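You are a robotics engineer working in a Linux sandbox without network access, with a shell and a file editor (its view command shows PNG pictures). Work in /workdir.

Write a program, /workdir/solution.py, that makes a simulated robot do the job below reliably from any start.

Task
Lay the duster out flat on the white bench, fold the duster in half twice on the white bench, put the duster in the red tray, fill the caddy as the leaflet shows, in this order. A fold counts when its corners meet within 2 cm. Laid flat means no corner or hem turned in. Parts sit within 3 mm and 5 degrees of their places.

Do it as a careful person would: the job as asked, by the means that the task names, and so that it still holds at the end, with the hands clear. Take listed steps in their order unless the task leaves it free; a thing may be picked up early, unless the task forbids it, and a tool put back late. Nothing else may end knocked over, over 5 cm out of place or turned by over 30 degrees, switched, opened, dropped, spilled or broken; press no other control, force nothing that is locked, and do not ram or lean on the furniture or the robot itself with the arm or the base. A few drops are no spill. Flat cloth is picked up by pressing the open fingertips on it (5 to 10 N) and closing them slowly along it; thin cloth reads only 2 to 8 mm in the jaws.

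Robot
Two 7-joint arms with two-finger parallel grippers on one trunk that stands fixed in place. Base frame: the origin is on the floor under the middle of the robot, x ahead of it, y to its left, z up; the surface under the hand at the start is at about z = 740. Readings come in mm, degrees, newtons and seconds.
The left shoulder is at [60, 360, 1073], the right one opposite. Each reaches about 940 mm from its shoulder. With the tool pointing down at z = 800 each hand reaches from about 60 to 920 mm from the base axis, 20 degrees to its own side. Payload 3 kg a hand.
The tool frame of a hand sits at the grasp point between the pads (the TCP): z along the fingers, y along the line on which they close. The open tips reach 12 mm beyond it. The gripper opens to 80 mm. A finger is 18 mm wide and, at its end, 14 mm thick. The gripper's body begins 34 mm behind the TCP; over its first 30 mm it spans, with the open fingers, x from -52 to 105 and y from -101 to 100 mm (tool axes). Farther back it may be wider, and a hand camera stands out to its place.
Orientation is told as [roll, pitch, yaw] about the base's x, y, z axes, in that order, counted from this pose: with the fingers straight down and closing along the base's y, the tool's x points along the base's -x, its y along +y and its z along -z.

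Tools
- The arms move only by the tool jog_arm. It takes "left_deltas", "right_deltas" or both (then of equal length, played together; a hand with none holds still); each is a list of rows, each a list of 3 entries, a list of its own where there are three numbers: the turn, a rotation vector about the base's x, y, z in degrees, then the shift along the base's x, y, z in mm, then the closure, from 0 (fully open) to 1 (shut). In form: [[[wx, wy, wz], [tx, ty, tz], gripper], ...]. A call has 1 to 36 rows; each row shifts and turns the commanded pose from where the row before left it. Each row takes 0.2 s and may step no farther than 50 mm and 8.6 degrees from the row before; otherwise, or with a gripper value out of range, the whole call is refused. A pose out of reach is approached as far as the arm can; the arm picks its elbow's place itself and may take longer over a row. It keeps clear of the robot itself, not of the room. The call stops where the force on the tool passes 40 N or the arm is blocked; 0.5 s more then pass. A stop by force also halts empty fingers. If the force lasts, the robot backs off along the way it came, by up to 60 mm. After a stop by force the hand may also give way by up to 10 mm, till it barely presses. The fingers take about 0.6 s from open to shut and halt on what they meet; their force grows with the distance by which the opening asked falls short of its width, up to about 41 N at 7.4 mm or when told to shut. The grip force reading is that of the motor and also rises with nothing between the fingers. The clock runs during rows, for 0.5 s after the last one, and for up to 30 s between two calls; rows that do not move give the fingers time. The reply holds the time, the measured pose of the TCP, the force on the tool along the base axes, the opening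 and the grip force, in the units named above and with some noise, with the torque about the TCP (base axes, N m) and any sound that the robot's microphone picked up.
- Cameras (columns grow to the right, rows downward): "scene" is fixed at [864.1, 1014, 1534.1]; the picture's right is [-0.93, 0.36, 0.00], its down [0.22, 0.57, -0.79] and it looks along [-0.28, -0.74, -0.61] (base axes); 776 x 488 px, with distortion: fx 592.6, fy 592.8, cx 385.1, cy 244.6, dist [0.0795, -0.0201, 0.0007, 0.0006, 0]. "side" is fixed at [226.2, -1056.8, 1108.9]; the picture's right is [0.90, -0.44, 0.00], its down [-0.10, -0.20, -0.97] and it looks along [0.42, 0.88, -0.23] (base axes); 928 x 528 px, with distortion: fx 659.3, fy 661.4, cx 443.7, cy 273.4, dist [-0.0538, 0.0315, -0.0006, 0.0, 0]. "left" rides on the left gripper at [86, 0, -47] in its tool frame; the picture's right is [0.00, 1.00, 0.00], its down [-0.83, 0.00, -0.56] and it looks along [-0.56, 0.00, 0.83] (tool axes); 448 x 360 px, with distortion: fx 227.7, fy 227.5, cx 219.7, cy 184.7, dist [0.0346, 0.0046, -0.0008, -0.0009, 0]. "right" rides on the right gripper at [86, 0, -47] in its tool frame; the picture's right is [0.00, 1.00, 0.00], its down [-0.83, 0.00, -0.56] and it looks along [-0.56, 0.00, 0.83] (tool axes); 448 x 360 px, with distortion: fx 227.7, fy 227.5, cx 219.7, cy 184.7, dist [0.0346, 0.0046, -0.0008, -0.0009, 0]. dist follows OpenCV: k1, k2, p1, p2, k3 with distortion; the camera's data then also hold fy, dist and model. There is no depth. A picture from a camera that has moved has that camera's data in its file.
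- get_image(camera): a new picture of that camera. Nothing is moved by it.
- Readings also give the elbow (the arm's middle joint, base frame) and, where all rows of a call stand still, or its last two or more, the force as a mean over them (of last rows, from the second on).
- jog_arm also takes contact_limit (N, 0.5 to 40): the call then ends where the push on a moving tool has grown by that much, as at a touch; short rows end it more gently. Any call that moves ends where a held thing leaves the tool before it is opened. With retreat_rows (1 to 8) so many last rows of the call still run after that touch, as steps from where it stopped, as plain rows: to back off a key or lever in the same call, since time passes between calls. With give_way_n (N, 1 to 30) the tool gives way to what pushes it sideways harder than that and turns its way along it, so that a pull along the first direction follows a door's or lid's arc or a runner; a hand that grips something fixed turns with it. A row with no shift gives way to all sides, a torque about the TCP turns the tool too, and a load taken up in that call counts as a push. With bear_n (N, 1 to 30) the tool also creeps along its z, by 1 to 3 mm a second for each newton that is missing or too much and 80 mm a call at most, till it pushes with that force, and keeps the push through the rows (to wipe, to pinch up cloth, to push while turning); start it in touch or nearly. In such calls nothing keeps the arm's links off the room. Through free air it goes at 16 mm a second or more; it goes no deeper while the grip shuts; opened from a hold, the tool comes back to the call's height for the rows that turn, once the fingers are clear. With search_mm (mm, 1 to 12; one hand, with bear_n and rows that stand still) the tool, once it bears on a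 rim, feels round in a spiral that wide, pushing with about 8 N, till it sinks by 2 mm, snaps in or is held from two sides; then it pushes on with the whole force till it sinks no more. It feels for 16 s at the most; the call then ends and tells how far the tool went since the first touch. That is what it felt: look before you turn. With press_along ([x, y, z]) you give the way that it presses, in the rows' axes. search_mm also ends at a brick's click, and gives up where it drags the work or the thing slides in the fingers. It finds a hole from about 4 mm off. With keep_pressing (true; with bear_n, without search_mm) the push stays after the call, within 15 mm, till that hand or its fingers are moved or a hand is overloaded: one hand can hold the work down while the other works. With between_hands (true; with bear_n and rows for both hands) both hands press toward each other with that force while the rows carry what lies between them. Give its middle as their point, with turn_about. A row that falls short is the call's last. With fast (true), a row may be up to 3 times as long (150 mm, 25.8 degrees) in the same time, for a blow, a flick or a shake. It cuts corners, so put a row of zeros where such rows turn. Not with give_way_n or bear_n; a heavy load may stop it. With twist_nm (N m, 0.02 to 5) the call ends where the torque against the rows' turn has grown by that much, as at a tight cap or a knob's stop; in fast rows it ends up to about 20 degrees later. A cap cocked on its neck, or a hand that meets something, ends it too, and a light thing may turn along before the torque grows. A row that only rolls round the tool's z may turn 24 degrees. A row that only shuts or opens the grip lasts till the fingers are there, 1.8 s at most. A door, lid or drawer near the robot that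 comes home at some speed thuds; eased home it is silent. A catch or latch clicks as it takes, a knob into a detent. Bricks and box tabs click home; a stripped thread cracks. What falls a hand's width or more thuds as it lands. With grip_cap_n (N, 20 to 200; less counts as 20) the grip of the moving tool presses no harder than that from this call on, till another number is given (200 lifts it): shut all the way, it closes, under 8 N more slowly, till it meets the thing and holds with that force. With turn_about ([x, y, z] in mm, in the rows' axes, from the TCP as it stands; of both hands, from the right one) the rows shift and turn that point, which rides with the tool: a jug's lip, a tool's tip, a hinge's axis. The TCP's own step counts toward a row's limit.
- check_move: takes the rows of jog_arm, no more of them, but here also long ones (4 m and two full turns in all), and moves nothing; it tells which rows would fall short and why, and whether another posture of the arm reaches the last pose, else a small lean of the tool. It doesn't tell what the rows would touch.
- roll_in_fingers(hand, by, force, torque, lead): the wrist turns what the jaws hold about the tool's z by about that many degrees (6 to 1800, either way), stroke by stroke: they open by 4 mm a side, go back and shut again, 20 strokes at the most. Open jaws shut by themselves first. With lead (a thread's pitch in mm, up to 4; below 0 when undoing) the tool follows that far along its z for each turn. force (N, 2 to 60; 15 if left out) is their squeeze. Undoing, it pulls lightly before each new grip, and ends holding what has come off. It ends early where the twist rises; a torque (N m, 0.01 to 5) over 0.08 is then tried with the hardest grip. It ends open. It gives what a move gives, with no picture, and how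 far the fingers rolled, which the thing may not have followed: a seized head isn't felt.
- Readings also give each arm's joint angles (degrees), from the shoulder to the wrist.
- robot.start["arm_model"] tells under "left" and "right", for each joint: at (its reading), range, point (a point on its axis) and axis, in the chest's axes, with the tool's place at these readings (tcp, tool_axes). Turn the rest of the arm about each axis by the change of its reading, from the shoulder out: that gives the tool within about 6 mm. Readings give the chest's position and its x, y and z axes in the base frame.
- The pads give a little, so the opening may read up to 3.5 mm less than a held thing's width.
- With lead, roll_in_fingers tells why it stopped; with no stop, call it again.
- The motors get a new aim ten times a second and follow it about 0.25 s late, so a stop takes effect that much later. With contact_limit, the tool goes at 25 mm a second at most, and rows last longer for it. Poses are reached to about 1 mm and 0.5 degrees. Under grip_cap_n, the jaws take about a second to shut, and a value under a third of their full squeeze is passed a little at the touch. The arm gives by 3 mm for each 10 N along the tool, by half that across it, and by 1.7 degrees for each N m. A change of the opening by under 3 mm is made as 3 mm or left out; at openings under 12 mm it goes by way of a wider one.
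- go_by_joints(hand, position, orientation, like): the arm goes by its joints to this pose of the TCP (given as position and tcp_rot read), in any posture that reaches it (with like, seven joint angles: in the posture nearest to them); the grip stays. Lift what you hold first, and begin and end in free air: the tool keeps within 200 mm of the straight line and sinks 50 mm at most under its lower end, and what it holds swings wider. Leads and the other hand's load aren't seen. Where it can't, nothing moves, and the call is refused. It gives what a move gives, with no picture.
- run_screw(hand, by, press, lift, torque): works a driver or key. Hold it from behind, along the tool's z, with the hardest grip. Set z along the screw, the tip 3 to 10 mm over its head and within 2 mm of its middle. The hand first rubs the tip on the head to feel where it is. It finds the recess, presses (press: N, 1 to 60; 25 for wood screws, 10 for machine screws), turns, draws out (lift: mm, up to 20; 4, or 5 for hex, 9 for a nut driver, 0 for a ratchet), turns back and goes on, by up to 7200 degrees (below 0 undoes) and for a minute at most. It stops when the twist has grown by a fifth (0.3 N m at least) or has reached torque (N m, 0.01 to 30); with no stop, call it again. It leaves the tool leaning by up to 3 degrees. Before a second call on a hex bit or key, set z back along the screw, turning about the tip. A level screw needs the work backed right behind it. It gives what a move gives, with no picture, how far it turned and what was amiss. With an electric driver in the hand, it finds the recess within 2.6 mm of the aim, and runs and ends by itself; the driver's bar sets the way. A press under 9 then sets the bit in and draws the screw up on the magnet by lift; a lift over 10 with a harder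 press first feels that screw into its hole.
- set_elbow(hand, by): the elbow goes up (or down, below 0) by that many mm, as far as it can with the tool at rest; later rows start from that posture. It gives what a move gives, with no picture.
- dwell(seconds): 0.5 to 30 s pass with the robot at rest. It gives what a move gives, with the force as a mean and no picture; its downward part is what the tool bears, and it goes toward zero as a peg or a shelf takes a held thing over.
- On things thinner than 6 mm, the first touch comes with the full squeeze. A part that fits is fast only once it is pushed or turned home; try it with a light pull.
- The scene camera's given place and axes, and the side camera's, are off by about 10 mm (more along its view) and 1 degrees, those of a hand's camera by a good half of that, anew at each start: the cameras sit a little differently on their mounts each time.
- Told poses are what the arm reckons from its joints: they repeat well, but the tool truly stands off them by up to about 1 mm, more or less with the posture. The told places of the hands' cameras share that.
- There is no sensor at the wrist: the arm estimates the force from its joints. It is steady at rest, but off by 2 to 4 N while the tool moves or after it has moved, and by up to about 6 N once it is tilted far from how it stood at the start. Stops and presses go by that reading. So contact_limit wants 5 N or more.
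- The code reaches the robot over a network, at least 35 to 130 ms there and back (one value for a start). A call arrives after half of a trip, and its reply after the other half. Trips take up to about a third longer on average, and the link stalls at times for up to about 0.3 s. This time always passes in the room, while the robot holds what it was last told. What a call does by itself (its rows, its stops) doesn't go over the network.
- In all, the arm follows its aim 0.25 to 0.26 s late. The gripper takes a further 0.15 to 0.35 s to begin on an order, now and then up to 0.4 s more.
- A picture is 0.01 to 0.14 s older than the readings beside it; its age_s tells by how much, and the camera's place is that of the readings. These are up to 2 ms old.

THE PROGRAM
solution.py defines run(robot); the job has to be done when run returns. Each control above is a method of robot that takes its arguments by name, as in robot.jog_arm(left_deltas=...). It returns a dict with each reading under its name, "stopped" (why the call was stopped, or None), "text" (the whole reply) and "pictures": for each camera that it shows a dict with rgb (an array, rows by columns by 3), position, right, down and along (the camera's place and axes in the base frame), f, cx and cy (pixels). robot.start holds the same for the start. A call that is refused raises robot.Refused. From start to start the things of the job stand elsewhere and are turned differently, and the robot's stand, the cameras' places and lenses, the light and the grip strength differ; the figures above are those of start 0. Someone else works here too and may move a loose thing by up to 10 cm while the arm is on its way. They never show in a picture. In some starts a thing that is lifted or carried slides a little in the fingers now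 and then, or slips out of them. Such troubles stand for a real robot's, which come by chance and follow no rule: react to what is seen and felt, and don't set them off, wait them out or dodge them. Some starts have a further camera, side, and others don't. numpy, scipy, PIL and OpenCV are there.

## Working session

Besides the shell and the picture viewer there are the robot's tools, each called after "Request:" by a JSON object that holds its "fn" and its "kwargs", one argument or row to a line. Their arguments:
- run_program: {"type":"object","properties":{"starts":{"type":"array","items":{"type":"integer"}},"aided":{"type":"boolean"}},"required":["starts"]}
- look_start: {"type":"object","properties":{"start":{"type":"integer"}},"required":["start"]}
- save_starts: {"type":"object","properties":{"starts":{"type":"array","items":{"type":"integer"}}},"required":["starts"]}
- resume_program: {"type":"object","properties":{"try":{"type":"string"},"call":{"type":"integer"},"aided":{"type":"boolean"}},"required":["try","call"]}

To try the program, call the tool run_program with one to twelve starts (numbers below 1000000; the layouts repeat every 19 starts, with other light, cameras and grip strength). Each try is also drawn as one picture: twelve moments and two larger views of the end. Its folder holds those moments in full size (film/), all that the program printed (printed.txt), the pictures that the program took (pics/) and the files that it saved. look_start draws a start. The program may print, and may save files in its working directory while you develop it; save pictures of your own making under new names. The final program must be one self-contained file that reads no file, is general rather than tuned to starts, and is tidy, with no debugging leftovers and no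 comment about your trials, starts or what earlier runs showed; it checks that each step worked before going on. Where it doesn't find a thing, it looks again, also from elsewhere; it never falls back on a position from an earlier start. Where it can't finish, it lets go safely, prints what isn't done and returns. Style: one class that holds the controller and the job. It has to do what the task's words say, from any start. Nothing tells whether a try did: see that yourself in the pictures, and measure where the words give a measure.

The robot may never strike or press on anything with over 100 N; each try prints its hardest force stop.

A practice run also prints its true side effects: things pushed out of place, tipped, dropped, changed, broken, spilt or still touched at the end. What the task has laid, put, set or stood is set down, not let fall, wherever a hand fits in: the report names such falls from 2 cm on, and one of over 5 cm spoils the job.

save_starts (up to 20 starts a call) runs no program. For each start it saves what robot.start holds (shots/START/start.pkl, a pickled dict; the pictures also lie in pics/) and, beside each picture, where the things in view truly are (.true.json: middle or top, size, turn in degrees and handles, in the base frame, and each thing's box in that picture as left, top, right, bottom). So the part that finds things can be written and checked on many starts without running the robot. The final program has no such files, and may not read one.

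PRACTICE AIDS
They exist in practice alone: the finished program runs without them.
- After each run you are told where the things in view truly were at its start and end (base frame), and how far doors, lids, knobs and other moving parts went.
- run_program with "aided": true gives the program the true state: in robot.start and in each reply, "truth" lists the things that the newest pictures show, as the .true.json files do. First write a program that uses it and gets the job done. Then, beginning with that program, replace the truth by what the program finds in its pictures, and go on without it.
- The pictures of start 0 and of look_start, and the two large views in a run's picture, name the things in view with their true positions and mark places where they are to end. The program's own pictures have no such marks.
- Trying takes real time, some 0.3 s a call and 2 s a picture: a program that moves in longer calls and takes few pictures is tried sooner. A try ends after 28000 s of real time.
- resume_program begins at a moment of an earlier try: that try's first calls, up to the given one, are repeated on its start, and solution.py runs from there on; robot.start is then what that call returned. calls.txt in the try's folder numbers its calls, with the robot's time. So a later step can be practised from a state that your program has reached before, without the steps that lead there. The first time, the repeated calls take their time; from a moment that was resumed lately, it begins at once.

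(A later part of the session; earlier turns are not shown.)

```bash
cd /workdir && cat src/c_see.py src/d_survey.py
```

```text
    # ---------------------------------------------------------------- cameras

    def picture(self, camera):
        shot = self.robot.get_image(camera=camera)['pictures'][camera]
        view = {'camera': camera, 'rgb': np.asarray(shot['rgb']), 'place': np.array(shot['position'], float),
                'axes': np.column_stack([shot['right'], shot['down'], shot['along']]),
                'focal': np.array([shot['f'], shot.get('fy', shot['f'])]), 'centre': np.array([shot['cx'], shot['cy']]),
                'dist': np.array(shot.get('dist', np.zeros(5)), float)}
        return self.toned(view)

    def toned(self, view):
        """Adds each pixel's tone against the bench, whose shading is fitted as a smooth field."""
        soft = cv2.GaussianBlur(view['rgb'].astype(np.float32), (0, 0), 0.7) + 4
        rows, columns = np.indices(soft.shape[:2])
        x, y = columns / soft.shape[1] - 0.5, rows / soft.shape[0] - 0.5
        terms = np.stack([np.ones_like(x), x, y, x * x, x * y, y * y], -1)
        u, v = columns[:CLEAR_ROWS:6, ::6].ravel(), rows[:CLEAR_ROWS:6, ::6].ravel()
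        ground, light, basis = self.on_level(view, np.column_stack([u, v]), BENCH), np.log(soft[v, u]), terms[v, u]
        grey = np.ptp(light, axis=1) < 0.3
        likely = grey & (ground[:, 0] > 250) & (ground[:, 0] < 950) & (np.abs(ground[:, 1]) < 620)
        likely = likely if likely.sum() > 50 else np.ones_like(grey)
        keep = likely & (light.mean(1) > np.percentile(light[likely].mean(1), 75) - 0.25)
        for _ in range(3):
            field = np.linalg.solve(basis[keep].T @ basis[keep] + np.diag([1e-6] + [0.3] * 5), basis[keep].T @ light[keep])
            keep = likely & (np.abs(light - basis @ field).max(1) < 0.15)
        red, green, blue = np.moveaxis(soft / np.exp(terms @ field), -1, 0)
        total = red + green + blue
        tones = np.stack([np.log(total / 3), (red - green) / total, ((red + green) / 2 - blue) / total], -1)
        return dict(view, soft=soft, tones=tones.astype(np.float32))

    def lens(self, view, mount=None):
        """The camera's place and axes, corrected by what is known of its mount."""
        mount = self.mount[view['camera']] if mount is None else mount
        return view['place'] + view['axes'] @ mount[:3], view['axes'] @ spin(mount[3:])

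    def project(self, view, points, mount=None):
        place, axes = self.lens(view, mount)
        local = (np.asarray(points, float) - place) @ axes
        depth = np.maximum(local[..., 2], 1e-3)
        x, y = np.clip(local[..., 0] / depth, -3, 3), np.clip(local[..., 1] / depth, -3, 3)
        k1, k2, p1, p2, k3 = view['dist']
        r2 = np.minimum(x * x + y * y, 2.5)
        radial = 1 + r2 * (k1 + r2 * (k2 + r2 * k3))
        return np.stack([x * radial + 2 * p1 * x * y + p2 * (r2 + 2 * x * x),
                         y * radial + p1 * (r2 + 2 * y * y) + 2 * p2 * x * y], -1) * view['focal'] + view['centre']

    def on_level(self, view, pixels, z):
        """Where the lines of sight through these pixels meet the level z."""
        (fx, fy), (cx, cy) = view['focal'], view['centre']
        flat = cv2.undistortPoints(np.asarray(pixels, float).reshape(-1, 1, 2), np.array([[fx, 0, cx], [0, fy, cy], [0, 0, 1]]), view['dist'])
        place, axes = self.lens(view)
        lines = np.column_stack([flat[:, 0], np.ones(len(flat))]) @ axes.T
        return place + lines * ((z - place[2]) / np.minimum(lines[:, 2], -1e-3))[:, None]

    def tones_at(self, view, points):
        """The tones seen at these points, and which of them lie in the picture clear of the fingers."""
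        u, v = np.moveaxis(np.rint(self.project(view, points)).astype(int), -1, 0)
        seen = (u >= 0) & (u < view['rgb'].shape[1]) & (v >= 0) & (v < CLEAR_ROWS)
        return view['tones'][v * seen, u * seen], seen

    @staticmethod
    def aim(target, out, distance, slant=0.0):
        """The hand pose whose camera sees `target` clear of the fingers, from `slant` degrees toward `out`."""
        turn = facing(out, slant - 24)
        toward = spin(slant * np.cross(UP, unit(at(out, 0)))) @ UP
        return target + toward * distance - turn @ CAMERA, turn

    # ---------------------------------------------------------------- finding things

    def likeness(self, views, marks, poses):
        """How well the marks match the pictures at each of these poses, from 0 to 1."""
        cos, sin = np.cos(np.radians(poses[:, 2:])), np.sin(np.radians(poses[:, 2:]))
        points, normals = (np.stack([cos * m[:, 0] - sin * m[:, 1], sin * m[:, 0] + cos * m[:, 1], 0 * cos + m[:, 2]], -1) for m in (marks, marks[:, 3:]))
        points += np.column_stack([poses[:, :2], np.full(len(poses), BENCH)])[:, None]
        colour = np.hypot(marks[:, 7], marks[:, 8])
        spread = np.column_stack([0.07 + 0.28 * np.abs(marks[:, 6]) + colour, 0.016 + 0.27 * np.abs(marks[:, 7:9])])
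        weight = np.maximum(marks[:, 9], 0) * (1 + 30 * colour)
        total, cover = 0.0, 0.15 * len(views)
        for view in views:
            tones, seen = self.tones_at(view, points)
            match = np.exp(-0.5 * (((tones - marks[:, 6:9]) / spread) ** 2).sum(-1)) * seen
            front = (normals * unit(self.lens(view)[0] - points)).sum(-1)
            own = weight * np.maximum(front - 0.15, 0)
            ring = (marks[:, 9] < 0) & (front < 0.15)
            share = (own * seen).sum(1) / (own.sum(1) + 1e-9)
            total = total + (own * match).sum(1) / (own.sum(1) + 1e-9) - 0.8 * share * (ring * match).sum(1) / (ring.sum(1) + 1e-9)
            cover = cover + share
        return total / cover

    def search(self, views, thing, low, high, step, taken=None):
        """The best pose of a thing in a region, away from the points `taken`, with its likeness."""
        cells = np.stack(np.meshgrid(np.arange(low[0], high[0], step), np.arange(low[1], high[1], step), [thing['yaws'][len(thing['yaws']) // 2]]), -1).reshape(-1, 3)
        if taken is not None:
            cells = cells[cKDTree(taken[:, :2]).query(cells[:, :2], distance_upper_bound=20)[0] > 16]
        if not len(cells):
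            return np.r_[low[:2], 0], 0.0
        cells = cells[np.argsort(-self.likeness(views, thing['key'], cells))[:250 if step < 10 else 700]]
        poses = np.array([(x, y, yaw) for x, y, _ in cells for yaw in thing['yaws']], float)
        turning = len(thing['yaws']) > 1
        moves = np.array([(x, y, yaw) for x in (-step, 0, step) for y in (-step, 0, step) for yaw in ((-12, 0, 12) if turning else (0,))])
        for scale in (0.5, 0.3, 0.15):
            poses = (poses[np.argsort(-self.likeness(views, thing['marks'], poses))[:6], None] + moves * scale).reshape(-1, 3)
        scores = self.likeness(views, thing['marks'], poses)
        return poses[np.argmax(scores)], scores.max()

    def edges(self, view, thing, pose, reach):
        """Points on the thing's rim as seen, their outward directions, and the brightness steps found next to them."""
        hull = thing['hull']
        pixels = self.project(view, posed(hull, pose))
        ring = cv2.convexHull(pixels.astype(np.float32), returnPoints=False)[:, 0]
        points, normals = [], []
        for a, b in zip(ring, np.roll(ring, -1)):
            step = pixels[b] - pixels[a]
            count = int(np.clip(np.linalg.norm(step) / 3, 1, 60))
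            trim = 0.06 if count > 4 else 0.0
            points += [hull[a] + (hull[b] - hull[a]) * (trim + (1 - 2 * trim) * (k + 0.5) / count) for k in range(count)]
            normals += [unit([step[1], -step[0]])] * count
        points, normals = np.array(points), np.array(normals)
        spots = self.project(view, posed(points, pose))
        offsets = np.arange(-reach - 1, reach + 1.1, 0.5)
        probes = (spots[:, None] + normals[:, None] * offsets[:, None]).astype(np.float32)
        colours = cv2.remap(view['soft'], probes[..., 0], probes[..., 1], cv2.INTER_LINEAR)
        slope = (colours[:, 4:] - colours[:, :-4]).sum(2)
        marks = thing['marks'][thing['marks'][:, 9] > 0]
        if marks[0, 6] > 0:
            slope *= np.where(points[:, 2] > thing['height'] - 1, -1, 1)[:, None] if thing['upright'] else 1
        peak = np.clip(np.argmax(slope * np.exp(-(offsets[2:-2] / reach) ** 2 / 2), 1), 1, slope.shape[1] - 2)
        before, top, after = (slope[np.arange(len(peak)), peak + k] for k in (-1, 0, 1))
        shift = offsets[2 + peak] + 0.25 * np.clip((after - before) / np.maximum(2 * top - before - after, 1e-3), -2, 2)
        keep = (top > 22) & (spots > 3).all(1) & (spots[:, 0] < view['rgb'].shape[1] - 4) & (spots[:, 1] < CLEAR_ROWS + 8)
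        return points[keep], normals[keep], (spots + normals * shift[:, None])[keep]

    def settle(self, views, thing, pose, reaches=(5, 3, 2), hand=None):
        """Fits the thing's rim to the pictures, and a hand's camera mount with it; also tells each view's agreement."""
        values = np.r_[pose, 0.0, self.mount[hand] if hand else []]
        for reach in reaches:
            found = [self.edges(view, thing, values[:3], reach) for view in views]

            def misfits(x):
                return [((self.project(view, posed(points, x), x[4:] if hand else None) - steps) * normals).sum(1) + x[3]
                        for view, (points, normals, steps) in zip(views, found)]

            def misfit(x):
                return np.concatenate(misfits(x) + [(x[:3] - pose) * 0.01, x[3:4] * 2, x[4:] * np.array([0.04] * 3 + [0.5] * 3)[:len(x) - 4]])

            values = least_squares(misfit, values, loss='cauchy', f_scale=reach / 5).x
            if hand:
                self.mount[hand] = values[4:]
        return values[:3], np.array([np.mean(np.abs(m) < 0.8) if len(m) > 8 else np.nan for m in misfits(values)])

    def label_side(self, views, pose):
        """The caddy's pose, turned so that its dark pockets lie where they should."""
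        rims = np.array([at(POCKETS[name], RIM) + ray(a) * PARTS[name]['girth'] * 0.42
                         for name in PARTS if PARTS[name]['round'] for a in range(0, 360, 20)])

        def lightness(candidate):
            return np.mean(np.concatenate([tones[seen, 0] for tones, seen in (self.tones_at(v, posed(rims, candidate)) for v in views)]))

        return min((pose, pose + [0, 0, 180]), key=lightness)

    def bench_edge(self, views, start, way):
        """How far the bench's top reaches from `start` along `way`."""
        runs = np.arange(0.0, 500.0, 4.0)
        points = at(start, BENCH) + runs[:, None, None] * way + np.linspace(-110, 110, 12)[:, None] * np.cross(UP, way)
        dark, count = 0, 0
        for view in views:
            tones, seen = self.tones_at(view, points)
            dark = dark + (seen & (tones[..., 0] < -0.4) & (np.abs(tones[..., 2]) < 0.06) & (tones[..., 1] < 0.06)).sum(1)
            count = count + seen.sum(1)
        ends = np.flatnonzero((dark > 0.55 * count) | (count == 0))
        return runs[ends[0] if len(ends) else -1] - 10


    # ---------------------------------------------------------------- the survey

    def look(self, **aims):
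        """Takes each named hand to its (target, side, distance, slant) and returns the hands' pictures in turn."""
        self.move({h: [self.risen(h, 980), self.aim(at(spot, BENCH), ray(out), distance, slant) + (0.0,)]
                   for h, (spot, out, distance, slant) in aims.items()}, rest=1)
        return [self.picture(h) for h in aims]

    def bench_area(self, margin):
        """The lowest and highest x and y on the bench, less a margin; generous while its edges aren't known."""
        if self.right_edge is None:
            return (300, -650), (960, 650)
        low = np.array([self.near_edge, self.right_edge])
        return low + margin, low + (BENCH_DEPTH - margin, BENCH_WIDTH - margin)

    def hunt(self, hand, thing, views):
        """The rough pose of the tray or the caddy, from these pictures or from further ones."""
        side, latest = 1 if hand == 'left' else -1, views
        for x, y in ((520, 300), (620, 100), (620, 480), (450, 480), (450, 50), (None, None)):
            pose, score = self.search(latest, thing, *self.bench_area(60), 16)
            self.note('hunt', hand, pose.round(), round(score, 2))
            if score > 0.38:
                return pose
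            if x is not None:
                latest = [self.look(**{hand: ((x, y * side), out, 520, 10)})[0] for out in (180, 180 - 60 * side)]
                views += latest
        raise GiveUp('the %s was not found' % ('caddy' if thing is CADDY else 'red tray'))

    def part_stations(self):
        x = self.near_edge + 150
        return [((x, 140), 130, 400, 15), ((x, 440), 200, 400, 15), ((x + 70, 280), 180, 500, 0)]

    def caddy_stations(self, caddy):
        return [(caddy, 260, 340, 10), (caddy - 80 * AHEAD, 90, 390, 20), (caddy, 10, 370, 0)]

    def fit_caddy(self, views, pose):
        """Fits the caddy and, with it, the mount of the left camera."""
        pose = self.search(views, CADDY, pose - 40, pose + 41, 10)[0]
        pose, agreement = self.settle(views, CADDY, pose, (12, 6, 3, 2), 'left')
        self.things['caddy'] = CADDY, self.label_side(views, pose)
        self.note('caddy', pose.round(1), agreement.round(2), self.mount['left'].round(1))

    def survey(self):
        """Finds everything on the bench and works out how the hands' cameras truly sit."""
        self.move({h: self.risen(h, 1100) for h in HANDS})
        left, right = ([view] for view in self.look(left=((520, 280), 180, 500, 0), right=((540, -330), 180, 500, 0)))
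        tray = self.hunt('right', TRAY, right)

        def look_on(*stations):
            for pair in zip(*stations):
                for views, view in zip((left, right), self.look(**dict(zip(HANDS, pair)))):
                    views.append(view)

        self.near_edge = tray[0] - self.bench_edge(right, tray, -AHEAD)
        look_on(self.part_stations(), [(tray - 170 * ACROSS, 180, 420, 0), (tray + 210 * ACROSS, 180, 440, 0)])
        self.right_edge = tray[1] - self.bench_edge(right, tray, -ACROSS)
        caddy = self.hunt('left', CADDY, left)
        look_on(self.caddy_stations(caddy), [(tray, 180, 300, 0), (tray + 40 * ACROSS, 330, 400, 5), (tray, 270, 330, 10)])
        self.fit_caddy(left, caddy)
        tray, agreement = self.settle(right, TRAY, tray, (12, 6, 3, 2), 'right')
        self.things['tray'] = TRAY, tray
        self.near_edge = tray[0] - self.bench_edge(right, tray, -AHEAD)
        self.right_edge = tray[1] - self.bench_edge(right, tray, -ACROSS)
        self.note('tray', tray.round(1), agreement.round(2), self.mount['right'].round(1), 'edges', round(self.near_edge), round(self.right_edge))
        pose, score = self.search(left, LEAFLET, (self.near_edge + 300, -150), (self.near_edge + BENCH_DEPTH, 600), 8)
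        if score > 0.3:
            self.things['leaflet'] = LEAFLET, pose
        heap = self.duster_outline(right[2])
        heap = self.see_duster(np.array([self.near_edge + 250, 0, 0])) if heap is None else heap
        self.find_parts(left, list(PARTS), heap)
        return heap

    def blanked(self, view, heap):
        """The picture with the heaped duster painted over, since its colour is near the brush's."""
        bulk = np.vstack([heap[::8] + BENCH * UP, heap[::8] * 0.8 + heap.mean(0) * 0.2 + (BENCH + 55) * UP])
        cover = cv2.convexHull(self.project(view, bulk).astype(np.int32))
        return dict(view, tones=cv2.fillConvexPoly(view['tones'].copy(), cover, (0, 0, 0)))

    def find_parts(self, views, names, heap=None):
        """Finds these parts where they stand, the clearest first; a faint one is looked at from close by."""
        low, high = (self.near_edge + 5, self.right_edge + 380), (self.near_edge + 520, self.right_edge + 1175)
        for name in names:
            self.things.pop(name, None)

        def best(name, pictures):
            if name == 'brush' and heap is not None:
                pictures = [self.blanked(view, heap) for view in pictures]
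            return self.search(pictures, UPRIGHT[name], low, high, 6, self.skins())

        found = {name: best(name, views) for name in names}
        for name in sorted(names, key=lambda n: -found[n][1]):
            pose, score = found[name]
            if np.linalg.norm(self.skins()[:, :2] - pose[:2], axis=1).min() < 14:
                pose, score = best(name, views)
            seen = views
            for station in [None] + self.part_stations()[:2]:
                if score > 0.3:
                    break
                spot = pose if station is None else station[0]
                seen = [self.look(left=(spot, out, 330, 22))[0] for out in (170, 270)]
                pose, score = best(name, seen)
            self.note('part', name, pose.round(), round(found[name][1], 2), round(score, 2))
            if score > 0.2:
                self.things[name] = UPRIGHT[name], self.settle(seen, UPRIGHT[name], pose)[0]

    # ---------------------------------------------------------------- the tray

    def see_tray(self):
        tray = self.things['tray'][1]
        spot = at((min(tray[0], 700), tray[1]), 0)
        views = self.look(right=(spot, 180, 380, 0) if tray[0] < 700 else (spot + 100 * AHEAD, 180, 400, 20))
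        pose, score = self.search(views, TRAY, tray - 130, tray + 130, 16)
        pose = self.settle(views, TRAY, pose if score > 0.25 else tray, (8, 4, 2))[0]
        self.things['tray'] = TRAY, np.array([pose[0], pose[1], wrap(pose[2], 90)])
        self.note('see_tray', self.things['tray'][1].round(1), round(score, 2))
        return self.things['tray'][1]

    def slide_tray(self, goal):
        """Takes the tray by its rim and slides it to `goal`, in stages if no one hold reaches."""
        for _ in range(6):
            tray = self.see_tray()
            if gap(tray, goal) < 16:
                return
            holds = []
            for side in range(0, 360, 90):
                outward = ray(tray[2] + side)
                place = at(tray, BENCH + 21) + outward * 121
                turn = facing(self.out_for('right', place, outward))
                for share in np.arange(1, 0.2, -0.1):
                    travel = at(goal[:2] - tray[:2], 0) * share
                    if all(300 < gap(p, SHOULDER['right']) < 778 for p in (place, place + travel)):
                        holds.append((share + 0.2 * abs(unit(travel) @ outward), place, turn, travel))
                        break
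            for _, place, turn, travel in sorted(holds, key=lambda hold: -hold[0]):
                down = [(at(place, 900), turn, 0.72), (at(place, BENCH + 46),)]
                along = [(place + travel + UP,)]
                if not self.reachable({'right': down + along}):
                    continue
                if self.move({'right': down}) and self.move({'right': (place,)}, 6, contact_limit=8):
                    self.jaws({'right': 0})
                    if 1.5 < self.width('right') < 9:
                        self.tray_home = tray if self.tray_home is None else self.tray_home
                        self.move({'right': along}, 30)
                        self.things['tray'] = TRAY, tray + at(self.place('right') - place, 0)
                    self.jaws({'right': 20})
                self.shift({'right': 60 * UP})
                break
        raise GiveUp('the tray could not be slid to its place')
```

```bash
cd /workdir && cat src/e_shape.py src/f_cloth.py
```

```text
    # ---------------------------------------------------------------- the duster's shape

    @staticmethod
    def yellow(view):
        """For each pixel, the share of it that is duster."""
        red, green, blue = np.moveaxis(cv2.GaussianBlur(view['rgb'].astype(np.float32), (0, 0), 0.8), -1, 0)
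        chroma = np.minimum(red, green) - blue
        sure = (chroma > 0.17 * (red + green + blue) + 6) & (green > 0.68 * red) & (green < 1.15 * red)
        sure = cv2.erode(sure.astype(np.uint8), np.ones((3, 3), np.uint8)).astype(np.float32)
        weight = cv2.blur(sure, (9, 9))
        level = cv2.blur(chroma * sure, (9, 9)) / np.maximum(weight, 1e-4)
        return np.where(weight > 0.02, np.maximum(np.clip(chroma / np.maximum(level, 1), 0, 1), sure), 0).astype(np.float32)

    def duster_outline(self, view, height=2.0):
        """The outline of the largest yellow patch on the bench, counter-clockwise with a point every 2 mm."""
        fine = cv2.resize(self.yellow(view), None, fx=3, fy=3, interpolation=cv2.INTER_CUBIC)
        best, most = None, 7000.0
        for contour in cv2.findContours((fine > 0.5).astype(np.uint8), cv2.RETR_EXTERNAL, cv2.CHAIN_APPROX_NONE)[0]:
            if len(contour) > 200:
                points = self.on_level(view, (contour[:, 0] - 1.0) / 3, BENCH + height)[:, :2]
                size, (x, y) = cv2.contourArea(points.astype(np.float32)), points.mean(0)
                if size > most and 0 < x - self.near_edge < BENCH_DEPTH - 100 and abs(y) < 600:
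                    best, most = points, size
        return None if best is None else evenly(np.mean([np.roll(best, k, 0) for k in range(-3, 4)], 0), 2.0)

    def see_duster(self, near, distance=470.0, height=2.0):
        """Looks down on the duster, from elsewhere too if it isn't at `near`, and returns its outline."""
        self.move({h: self.risen(h, 900) for h in HANDS})
        for hand in HANDS:
            self.unwind(hand)
        others = [np.array([self.near_edge + x, y, 0]) for x, y in ((200, -300), (250, -20), (350, -400), (250, -150))]
        for tries in range(7):
            self.move({'left': REST['left'] + (0.0,), 'right': self.aim(at(near, BENCH), -AHEAD, distance) + (0.0,)}, rest=1)
            outline = self.duster_outline(self.picture('right'), height)
            if outline is None:
                near, distance = others[tries % len(others)], 520.0
                continue
            low, high = outline.min(0), outline.max(0)
            if tries > 3 or (max(near[0] - low[0], high[0] - near[0]) < 0.52 * distance and gap((low + high) / 2, near) < 130):
                return outline
            near, distance = np.clip((low + high) / 2, (420, -520, 0), (720, 40, 0)), max(distance, high[0] - low[0] + 40)
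        raise GiveUp('the duster was not found on the bench')

    @staticmethod
    def spread(outline):
        """The share of the duster's full area that an outline covers."""
        return cv2.contourArea(outline[:, :2].astype(np.float32)) / SIDE ** 2

    @staticmethod
    def depth_in(outline, point):
        return cv2.pointPolygonTest(outline[:, :2].astype(np.float32), (float(point[0]), float(point[1])), True)

    @staticmethod
    def straight(outline, index, way, limit, slack):
        """How far the outline runs straight from a point, in which direction and through where."""
        points = outline[(index + way * np.arange(3, int(limit / 2) + 1)) % len(outline)]
        count = 12
        while count < len(points):
            along = unit(points[count] - points[0])
            if np.abs(np.cross(points[:count] - points[0], along)[:, 2]).max() > slack:
                break
            count += 1
        count = max(12, count - 3)
        along = np.linalg.svd(points[:count] - points[:count].mean(0), full_matrices=False)[2][0]
        return 2.0 * (count + 2), along * np.sign(along @ (points[count - 1] - points[0])), points[:count].mean(0)

    def corners(self, outline):
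        """The outline's pointed places, each with its two edges."""
        back, on = np.roll(outline, 12, 0) - outline, np.roll(outline, -12, 0) - outline
        opening = np.degrees(np.arctan2(np.cross(on, back)[:, 2], (on * back).sum(1))) % 360
        found = []
        for index in np.flatnonzero(opening < 135):
            if opening[index] > opening[(index + np.arange(-10, 11)) % len(outline)].min():
                continue
            (run0, edge0, mean0), (run1, edge1, mean1) = (self.straight(outline, index, way, 110, 5) for way in (-1, 1))
            angle = (heading(edge0) - heading(edge1)) % 360
            tip = outline[index]
            if 30 < angle < 140:
                cross = mean0 + edge0 * np.cross(mean1 - mean0, edge1)[2] / np.cross(edge0, edge1)[2]
                tip = cross if gap(cross, tip) < 9 else tip
            found.append({'index': index, 'tip': tip, 'back': edge0, 'on': edge1, 'angle': angle, 'run': min(run0, run1),
                          'blunt': gap(tip, outline[index])})
        return found

    def sheet(self, outline, length, breadth, slack, blunt):
        """The four corners, a long side first, of an outline that is a clean rectangle of this size; else None."""
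        box = np.column_stack([cv2.boxPoints(cv2.minAreaRect(outline[:, :2].astype(np.float32))), np.zeros(4)])
        box = box if np.cross(box[1] - box[0], box[2] - box[1])[2] > 0 else box[::-1]
        for _ in range(2):
            lines = []
            for a, b in zip(box, np.roll(box, -1, 0)):
                run, off = (outline - a) @ unit(b - a), np.cross(unit(b - a), outline - a)[:, 2]
                points = outline[(run > 12) & (run < gap(a, b) - 12) & (np.abs(off) < 25)]
                if len(points) < 20:
                    return None
                lines.append((points.mean(0), np.linalg.svd(points - points.mean(0), full_matrices=False)[2][0]))
            box = np.array([m + e * np.cross(n - m, f)[2] / np.cross(e, f)[2] for (m, e), (n, f) in zip(lines[-1:] + lines[:-1], lines)])
        box = box if gap(box[0], box[1]) > gap(box[1], box[2]) else np.roll(box, 1, 0)
        sides = np.linalg.norm(box - np.roll(box, -1, 0), axis=1)
        stray = max(abs(self.depth_in(box, point)) for point in outline)
        cut = max(np.linalg.norm(outline - corner, axis=1).min() for corner in box)
        self.note('sheet', box[:, :2].round().astype(int).tolist(), sides.round(), 'stray %.1f cut %.1f' % (stray, cut))
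        return box if np.abs(sides - [length, breadth] * 2).max() < slack and stray < slack and cut < blunt else None

    # ---------------------------------------------------------------- handling cloth

    @staticmethod
    def out_for(hand, place, closing):
        """The side for the camera, across the closing line, that leaves the wrist the most play."""
        out = np.cross(UP, unit(closing))
        return -out if out @ ray(heading(place - SHOULDER[hand]) + MID_YAW[hand]) > 0 else out

    def workable(self, hand, place, turn, opening=50):
        return (self.in_range(hand, place, turn) and place[0] > self.near_edge + 8 and place[1] > self.right_edge + 8 and
                self.clearance(at(place, TOUCH), turn, opening, self.skins('tray')) > 12 and
                self.clearance(at(place, TOUCH), turn, opening, posed(TRAY['skin'], self.things['tray'][1])) > 4)

    @staticmethod
    def descent(spots):
        """The ways down to just over each hand's (place, turn, drift)."""
        return {h: [(at(place + at(turn[:, 0], 0) * 25 * (len(spots) - 1), 930), turn, 0.375), (at(place, 830),), (at(place, TOUCH + 24),)]
                for h, (place, turn, _) in spots.items()}

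    def pinch(self, spots):
        """Presses the open fingertips on the cloth and gathers it; each tool goes along its drift while it shuts."""
        self.move({h: self.risen(h, 930) for h in spots})
        if not self.move(self.descent(spots), rest=2):
            return False
        wanted = {h: np.clip(self.load(h), -5, 5) + self.push for h in spots}
        self.move({h: [(at(place, TOUCH + 7),), (at(place, TOUCH + 3),), (at(place, TOUCH),)] for h, (place, _, _) in spots.items()}, 9, rest=2)
        for _ in range(4):
            self.note('press', {h: (self.place(h)[2], round(self.load(h) - wanted[h], 1)) for h in spots})
            if all(abs(self.load(h) - wanted[h]) < 2 for h in spots):
                break
            self.shift({h: UP * np.clip(0.28 * (self.load(h) - wanted[h]), -3, 4) for h in spots}, rest=2)
        self.jog({h: [[[0, 0, 0], (drift / 6 * (k < 7)).tolist(), min(1.0, 0.375 + k / 9.6)] for k in range(1, 10)]
                  for h, (_, _, drift) in spots.items()})
        self.note('closed', {h: (self.place(h)[2], round(self.load(h) - wanted[h], 1)) for h in spots})
        self.move({h: (self.place(h) + 20 * UP, None, 1.0) for h in spots})
        self.note('pinched', {h: self.width(h) for h in spots})
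        if all(self.holds(h) for h in spots):
            return True
        self.shift({h: -12 * UP for h in spots})
        self.let_go({h: -drift for h, (_, _, drift) in spots.items()})
        return False

    def let_go(self, drifts, opening=44.0):
        self.jog({h: [[[0, 0, 0], (drift / 4 * (k < 5)).tolist(), 1 - opening / 80 * min(1, k / 4)] for k in range(1, 7)]
                  for h, drift in drifts.items()})
        self.shift({h: 70 * UP for h in drifts})

    def smooth_off(self, styles):
        """Opens the jaws a little and strokes the cloth that they held out flat."""
        ways = {}
        for hand, (opening, hover, stroke) in styles.items():
            here, level = self.place(hand), TOUCH + hover + 9 * np.linalg.norm(self.turn(hand)[:2, 2])
            start = here + unit(stroke) * opening / 2
            ways[hand] = [(here + unit(stroke) * opening / 4, None, 1 - opening / 160), (start, None, 1 - opening / 80), (start,), (at(start, level),),
                          (at(start + stroke, level),)]
        self.move(ways, 8)
        self.shift({h: 70 * UP for h in styles})

    def wipe(self, tip, outward, hover):
        """Strokes a turned-up corner out with the shut fingertips, just clear of the bench."""
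        start, end = tip - outward * 55, tip + outward * 4
        for hand in sorted(HANDS, key=lambda h: gap(tip, SHOULDER[h]) + 150 * (h == 'left')):
            turn = facing(self.out_for(hand, tip, np.cross(UP, outward)))
            down = [(at(start, 930), turn, 1.0), (at(start, TOUCH + 20),)]
            if self.workable(hand, start, turn, 0) and self.workable(hand, end, turn, 0) and self.reachable({hand: down + [(at(end, TOUCH),)]}):
                self.move({hand: [self.risen(hand, 930)] + down})
                self.move({hand: [(at(start, TOUCH + hover),), (at(end, TOUCH + hover),)]}, 8)
                self.note('wiped', hand, tip.round(), hover, self.place(hand), self.now[hand + '_wrist_force'])
                self.shift({hand: 70 * UP})
                return True
        return False

    @staticmethod
    def line(left, right):
        """The middle, course and span of the line from the right hand to the left."""
        return (left + right) / 2, 100 + wrap(heading(left - right) - 100), gap(left, right)

    def carriage(self, left, right, stations, lean):
        """The ways that take both hands from these places through (middle, course, span) stations, cloth unstrained."""
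        ways, last = {h: [] for h in HANDS}, self.line(left, right)
        for station in stations:
            for share in np.linspace(0, 1, 2 + int(abs(station[1] - last[1]) / 14))[1:]:
                middle, course, span = (a + (b - a) * share for a, b in zip(last, station))
                for hand, out in zip(HANDS, (ray(course), -ray(course))):
                    ways[hand].append((middle + out * span / 2, facing(out, lean)))
            last = station
        return ways

    def carry(self, stations, lean, step):
        done = self.move(self.carriage(self.place('left'), self.place('right'), stations, lean), step)
        return done and all(self.holds(h) for h in HANDS)

    def can_carry(self, spots, stations, lean):
        ways = self.carriage(spots['left'][0], spots['right'][0], stations, lean)
        return self.reachable({h: down + ways[h] for h, down in self.descent(spots).items()})

    def trail(self, hand, top=1215.0):
        """Lets the duster hang from one hand and draws it over the bench, so that a corner trails."""
        here = self.place(hand)
        if hand == 'right':
            start, end, out = self.zone + (-120, 70, 0), self.zone + (105, -215, 0), ray(-50)
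        else:
            start, end, out = self.zone + (-110, 60, 0), self.zone + (90, 90, 0), ACROSS
        aside = at((here[0], min(here[1], self.zone[1] + 10)), max(here[2], 830))
        self.move({hand: [(aside,), (at(start + (40, -30, 0), top - 70), facing(out)), (at(start, top),)]}, rest=1)
        self.move({hand: [(at(start + (end - start) * 0.8, 850),), (at(end, 772),)]}, 35)
        self.let_go({hand: STILL})
        return end

    def set_down(self):
        """Lays the duster on the bench with one hand after a two-handed carry has gone wrong."""
        holder = next((h for h in ('right', 'left') if self.holds(h)), None)
        self.note('set_down', holder)
        for hand in HANDS:
            if hand != holder:
                self.jaws({hand: 50}, 2)
                self.move({hand: [self.risen(hand, 1000), REST[hand]]})
        if holder:
            self.trail(holder, 1130.0)

    # ---------------------------------------------------------------- laying the duster flat

    def draw_out(self, outline, last_hold):
        """Lifts the duster by the tip that lies farthest from `last_hold`; returns where it was let go, or None."""
        middle, holds = outline.mean(0), []
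        for index in range(0, len(outline), 3):
            inward = unit(outline[np.linalg.norm(outline - outline[index], axis=1) < 50].mean(0) - outline[index] +
                          np.cross(UP, outline[(index + 8) % len(outline)] - outline[index - 8]) * 0.2)
            place = outline[index] + inward * 18
            if self.depth_in(outline, place + inward * 20) > 5:
                worth = gap(place, middle) + 0.3 * (middle[1] - place[1]) if last_hold is None else gap(place, last_hold)
                holds.append((worth + self.luck.uniform(0, 6), place, facing(self.out_for('right', place, inward)), inward * 25))
        for _, *spot in sorted(holds, key=lambda hold: -hold[0]):
            if self.workable('right', *spot[:2]) and self.reachable(self.descent({'right': spot})):
                self.note('draw_out', spot[0].round())
                return self.trail('right') if self.pinch({'right': spot}) else None
        return None

    def hand_spots(self, ends, inward):
        """Where both hands take hold at two (point, margin, inset) ends of a line, if they can."""
        ends = ends if 25 < heading(ends[0][0] - ends[1][0]) % 360 < 205 else ends[::-1]
        out, spots = unit(ends[0][0] - ends[1][0]), {}
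        for hand, (point, margin, inset), way in zip(HANDS, ends, (out, -out)):
            place = point - way * margin + inward * inset
            turns = [facing(way, lean) for lean in ((10, 0, 20) if gap(ends[0][0], ends[1][0]) - ends[0][1] - ends[1][1] > 210 else (20,))]
            turn = next((t for t in turns if self.workable(hand, place, t)), None)
            if turn is None:
                return None
            spots[hand] = place, turn, inward * 25
        return spots

    def whole_hems(self, outline):
        """Pairs of square corners that have a whole hem between them, each with its worth."""
        spread = self.spread(outline)
        corners = [c for c in self.corners(outline) if 62 < c['angle'] < 118 and spread > 0.55]
        for a, b in permutations(corners, 2):
            length, course = gap(a['tip'], b['tip']), heading(b['tip'] - a['tip'])
            between = np.roll(outline, -a['index'], 0)[:(b['index'] - a['index']) % len(outline)]
            skew = abs(wrap(heading(a['on']) - course)), abs(wrap(heading(-b['back']) - course))
            if SIDE - 50 < length < SIDE + 15 and max(skew) < 25 and np.abs(np.cross(ray(course), between - a['tip'])[:, 2]).max() < 32:
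                flaws = sum(abs(c['angle'] - 90) / 2 + max(0, 70 - c['run']) / 4 + c['blunt'] for c in (a, b))
                inward = ray(course + 90)
                worth = 58 + 120 * max(0.0, spread - 0.7) - abs(length - SIDE) / 2 - sum(skew) / 2 - flaws + 10 * (inward[0] - 1)
                yield worth, [(c['tip'],) + hold for c, hold in zip((a, b), self.hem_holds)], inward

    def part_hems(self, outline):
        """Long straight edges that trailed when the duster was last laid; of two layers only the upper is taken."""
        deep = self.deep if self.spread(outline) < 0.56 else (16, 8)
        for corner in self.corners(outline):
            for way in (-1, 1):
                run, along, _ = self.straight(outline, corner['index'], way, SIDE + 40, 10)
                inward = np.cross(UP, along * way)
                for length in np.arange(min(run, SIDE), 175 + deep[0], -25.0) if inward[0] > 0.2 and run < SIDE + 25 else ():
                    first = (corner['tip'], 25, 8) if corner['angle'] < 65 else (corner['tip'],) + deep
                    last = corner['tip'] + along * length
                    second = (last,) + deep if self.depth_in(outline, last - along * deep[0] + inward * (deep[1] + 25)) > 0 else (last, 25, 8)
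                    yield length + 25 * along[1] * -1, [first, second], inward

    def far_ends(self, outline):
        """Pairs of spots of the duster that lie far apart."""
        points = outline[::4]
        apart = np.triu(np.linalg.norm(points[:, None] - points[None], axis=2))
        for flat in np.argsort(-apart, axis=None)[:1500:3]:
            a, b = points[flat // len(points)], points[flat % len(points)]
            inside = min(self.depth_in(outline, p + unit(q - p) * 28) for p, q in ((a, b), (b, a)))
            if gap(a, b) > 270 and inside > 7:
                yield gap(a, b) + min(inside, 16), [(a, 28, 0), (b, 28, 0)], STILL

    def lay_route(self, span, reach):
        """Stations that draw the hanging duster over the bench's near edge and lay it down, and the hands' lean."""
        y, end = self.zone[1] + SIDE / 2 - 13 - max(span, 260) / 2, self.zone[0] + reach
        begin = max(end - 430, 265)
        marks = [(begin, 1110), (begin + 25, 1010), (end - 105, 835), (end - 12, 784), (end + 3, 777), (end, TOUCH + 7)]
        far = span < 230 or not self.in_range('left', np.array([end + 8, y + span / 2, TOUCH]), facing(ACROSS, 10))
        return [(np.array([x, y, z]), 90, span) for x, z in marks], 20 if far else 10

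    def lay_out(self, holds, kind):
        """Lifts the duster in both hands by the best of these holds and lays it out; tells whether one was tried."""
        checks, reach = 0, 100 if kind == 'ends' else SIDE / 2 - 30
        for worth, ends, inward in sorted(holds, key=lambda hold: -hold[0]):
            spots = self.hand_spots(ends, inward) if worth > 0 and checks < 6 else None
            if spots is None:
                continue
            middle, course, span = self.line(spots['left'][0], spots['right'][0])
            lift = [(at(middle + (self.zone - middle) * 0.4, 900), course, span), (at(self.zone - 60 * AHEAD, 1110), 90, span)]
            route, lean = self.lay_route(span, reach)
            checks += 1
            if not self.can_carry(spots, lift + route[:3] + route[-1:], lean):
                continue
            self.note('DO', kind, round(worth), [(e[0][:2].round().tolist(),) + e[1:] for e in ends], 'lean', lean)
            if self.pinch(spots):
                if self.carry(lift, lean, 45) and self.carry(*self.lay_route(self.take_up_slack(kind, ends), reach), 32):
                    self.laid(kind, ends)
                    self.smooth_off(self.styles)
                else:
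                    self.set_down()
            return True
        return False

    def take_up_slack(self, kind, ends):
        """The span at which the hands lay the duster; unless they hold a whole hem, it is felt out."""
        left, right = self.place('left'), self.place('right')
        if kind == 'hem':
            return max(gap(left, right), SIDE - 5 - ends[0][1] - ends[1][1])
        pull = unit(left - right) * max(0.0, (400 if kind == 'ends' else SIDE + 5 - ends[0][1] - ends[1][1]) - gap(left, right)) / 2
        if np.linalg.norm(pull) > 3:
            self.shift({'left': pull, 'right': -pull}, step=5, contact_limit=5)
        self.note('stretched', round(gap(self.place('left'), self.place('right'))))
        return gap(self.place('left'), self.place('right')) - (6 if self.now['stopped'] else 0)

    def flatten(self, outline):
        """Works the duster open, a look before each move, until it lies flat; returns its corners."""
        last_hold, draws, widest, stale = None, 0, 0.0, 0
        for _ in range(30):
            spread = self.spread(outline)
            square = self.sheet(outline, SIDE, SIDE, 9, 8) if spread > 0.85 else None
            if square is not None:
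                return square
            stale = stale + 1 if spread < min(widest + 0.04, 0.8) else 0
            widest = max(widest, spread)
            self.note('spread %.2f' % spread, 'stale', stale, 'draws', draws)
            if last_hold is not None:
                tongue = np.linalg.norm(outline - last_hold, axis=1).max()
                laid = (draws > 1 or tongue > 385) and self.lay_out(self.far_ends(outline), 'ends')
            else:
                laid = spread > 0.38 and stale < 2 and (self.lay_out(self.whole_hems(outline), 'hem') or
                                                        self.lay_out(self.part_hems(outline), 'edge') or
                                                        self.lay_out(self.far_ends(outline), 'ends'))
            if laid:
                last_hold, draws = None, 0
            else:
                last_hold, draws, widest = self.draw_out(outline, last_hold), draws + 1, 0.0
            outline = self.see_duster(self.zone if last_hold is None else self.zone + (0, -60, 0))
        raise GiveUp('the duster could not be laid flat')

    # ---------------------------------------------------------------- folding and stowing

    def fold(self, left, right, end, course, lean):
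        """Lifts the duster by the line between two points of its edge and lays it down doubled, its fold at `end`."""
        out, way = unit(left - right), ray(course - 90)
        spots = {h: (p - o * 15 - np.cross(out, UP) * self.lead, facing(o, lean), STILL) for h, p, o in (('left', left, out), ('right', right, -out))}
        middle, start, span = self.line(spots['left'][0], spots['right'][0])
        lift = [(at(middle, 945), start, span), (at(end - way * 215, 945), course, span)]
        route = [(at(end - way * back, z), course, span) for back, z in ((165, 890), (70, 803), (20, 772), (0, TOUCH + 8))]
        if not self.can_carry(spots, lift + route, lean) or not self.pinch(spots):
            return False
        if not self.carry(lift + route, lean, 28):
            self.set_down()
            return False
        self.let_go({h: way * 8 for h in HANDS}, 32)
        return True

    def fold_twice(self, square, lane):
        """Folds the flat duster twice, looking after each fold; returns the packet's corners, or None."""
        middles = (square + np.roll(square, -1, 0)) / 2
        left, right = max(zip(middles, np.roll(middles, 2, 0)), key=lambda pair: (pair[0] - pair[1]) @ ray(100))
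        centre = np.array([min(self.near_edge + 205, self.things['tray'][1][0] - 325), self.zone[1] - 10, 0])
        centre[0] = max(centre[0], min(self.zone[0], self.things['tray'][1][0] - 325))
        if not self.fold(left, right, centre + ray(60) * 70, 150, 10):
            return None
        half = self.sheet(self.see_duster(centre, 430, 5), SIDE, 171, 10, 13)
        self.note('FOLD1', self.probe(ray(150)))
        if half is None:
            return None
        left, right = sorted(((half + np.roll(half, -1, 0)) / 2)[::2], key=lambda p: -p @ ray(60))
        centre = np.array([self.zone[0] - 10, max(self.zone[1] + 40, lane + 245), 0])
        if not self.fold(left, right, centre + AHEAD * 70, 90, 19):
            return None
        packet = self.sheet(self.see_duster(centre, 330, 8), 172, 171, 10, 15)
        self.note('FOLD2', self.probe())
        return packet

    def stow(self, packet):
        """Lifts the packet by the middle of its last fold and lays it in the tray; tells whether it lies there folded."""
        tray = at(self.things['tray'][1], 0)
        spine = max((packet + np.roll(packet, -1, 0)) / 2, key=lambda p: p[0])
        inward = unit(packet.mean(0) - spine)
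        place = spine + inward * 8
        if not self.pinch({'right': (place, facing(self.out_for('right', place, inward)), inward * 25)}):
            return False
        end = tray + 64 * AHEAD
        route = [(at(end - back * AHEAD, z), facing(-ACROSS)) for back, z in ((195, 950), (155, 893), (70, 812), (20, 782), (0, 772))]
        self.move({'right': [(at(self.place('right') - 30 * AHEAD, 850),), (at(self.place('right') - 90 * AHEAD, 950),)] + route}, 25)
        self.let_go({'right': AHEAD * 5}, 32)
        outline = self.see_duster(tray, 330, 12)
        self.note('STOWED', self.probe(), (outline.min(0) - tray).round(), (outline.max(0) - tray).round())
        return np.abs(outline - tray).max() < 114 and self.sheet(outline, 172, 171, 12, 17) is not None
```

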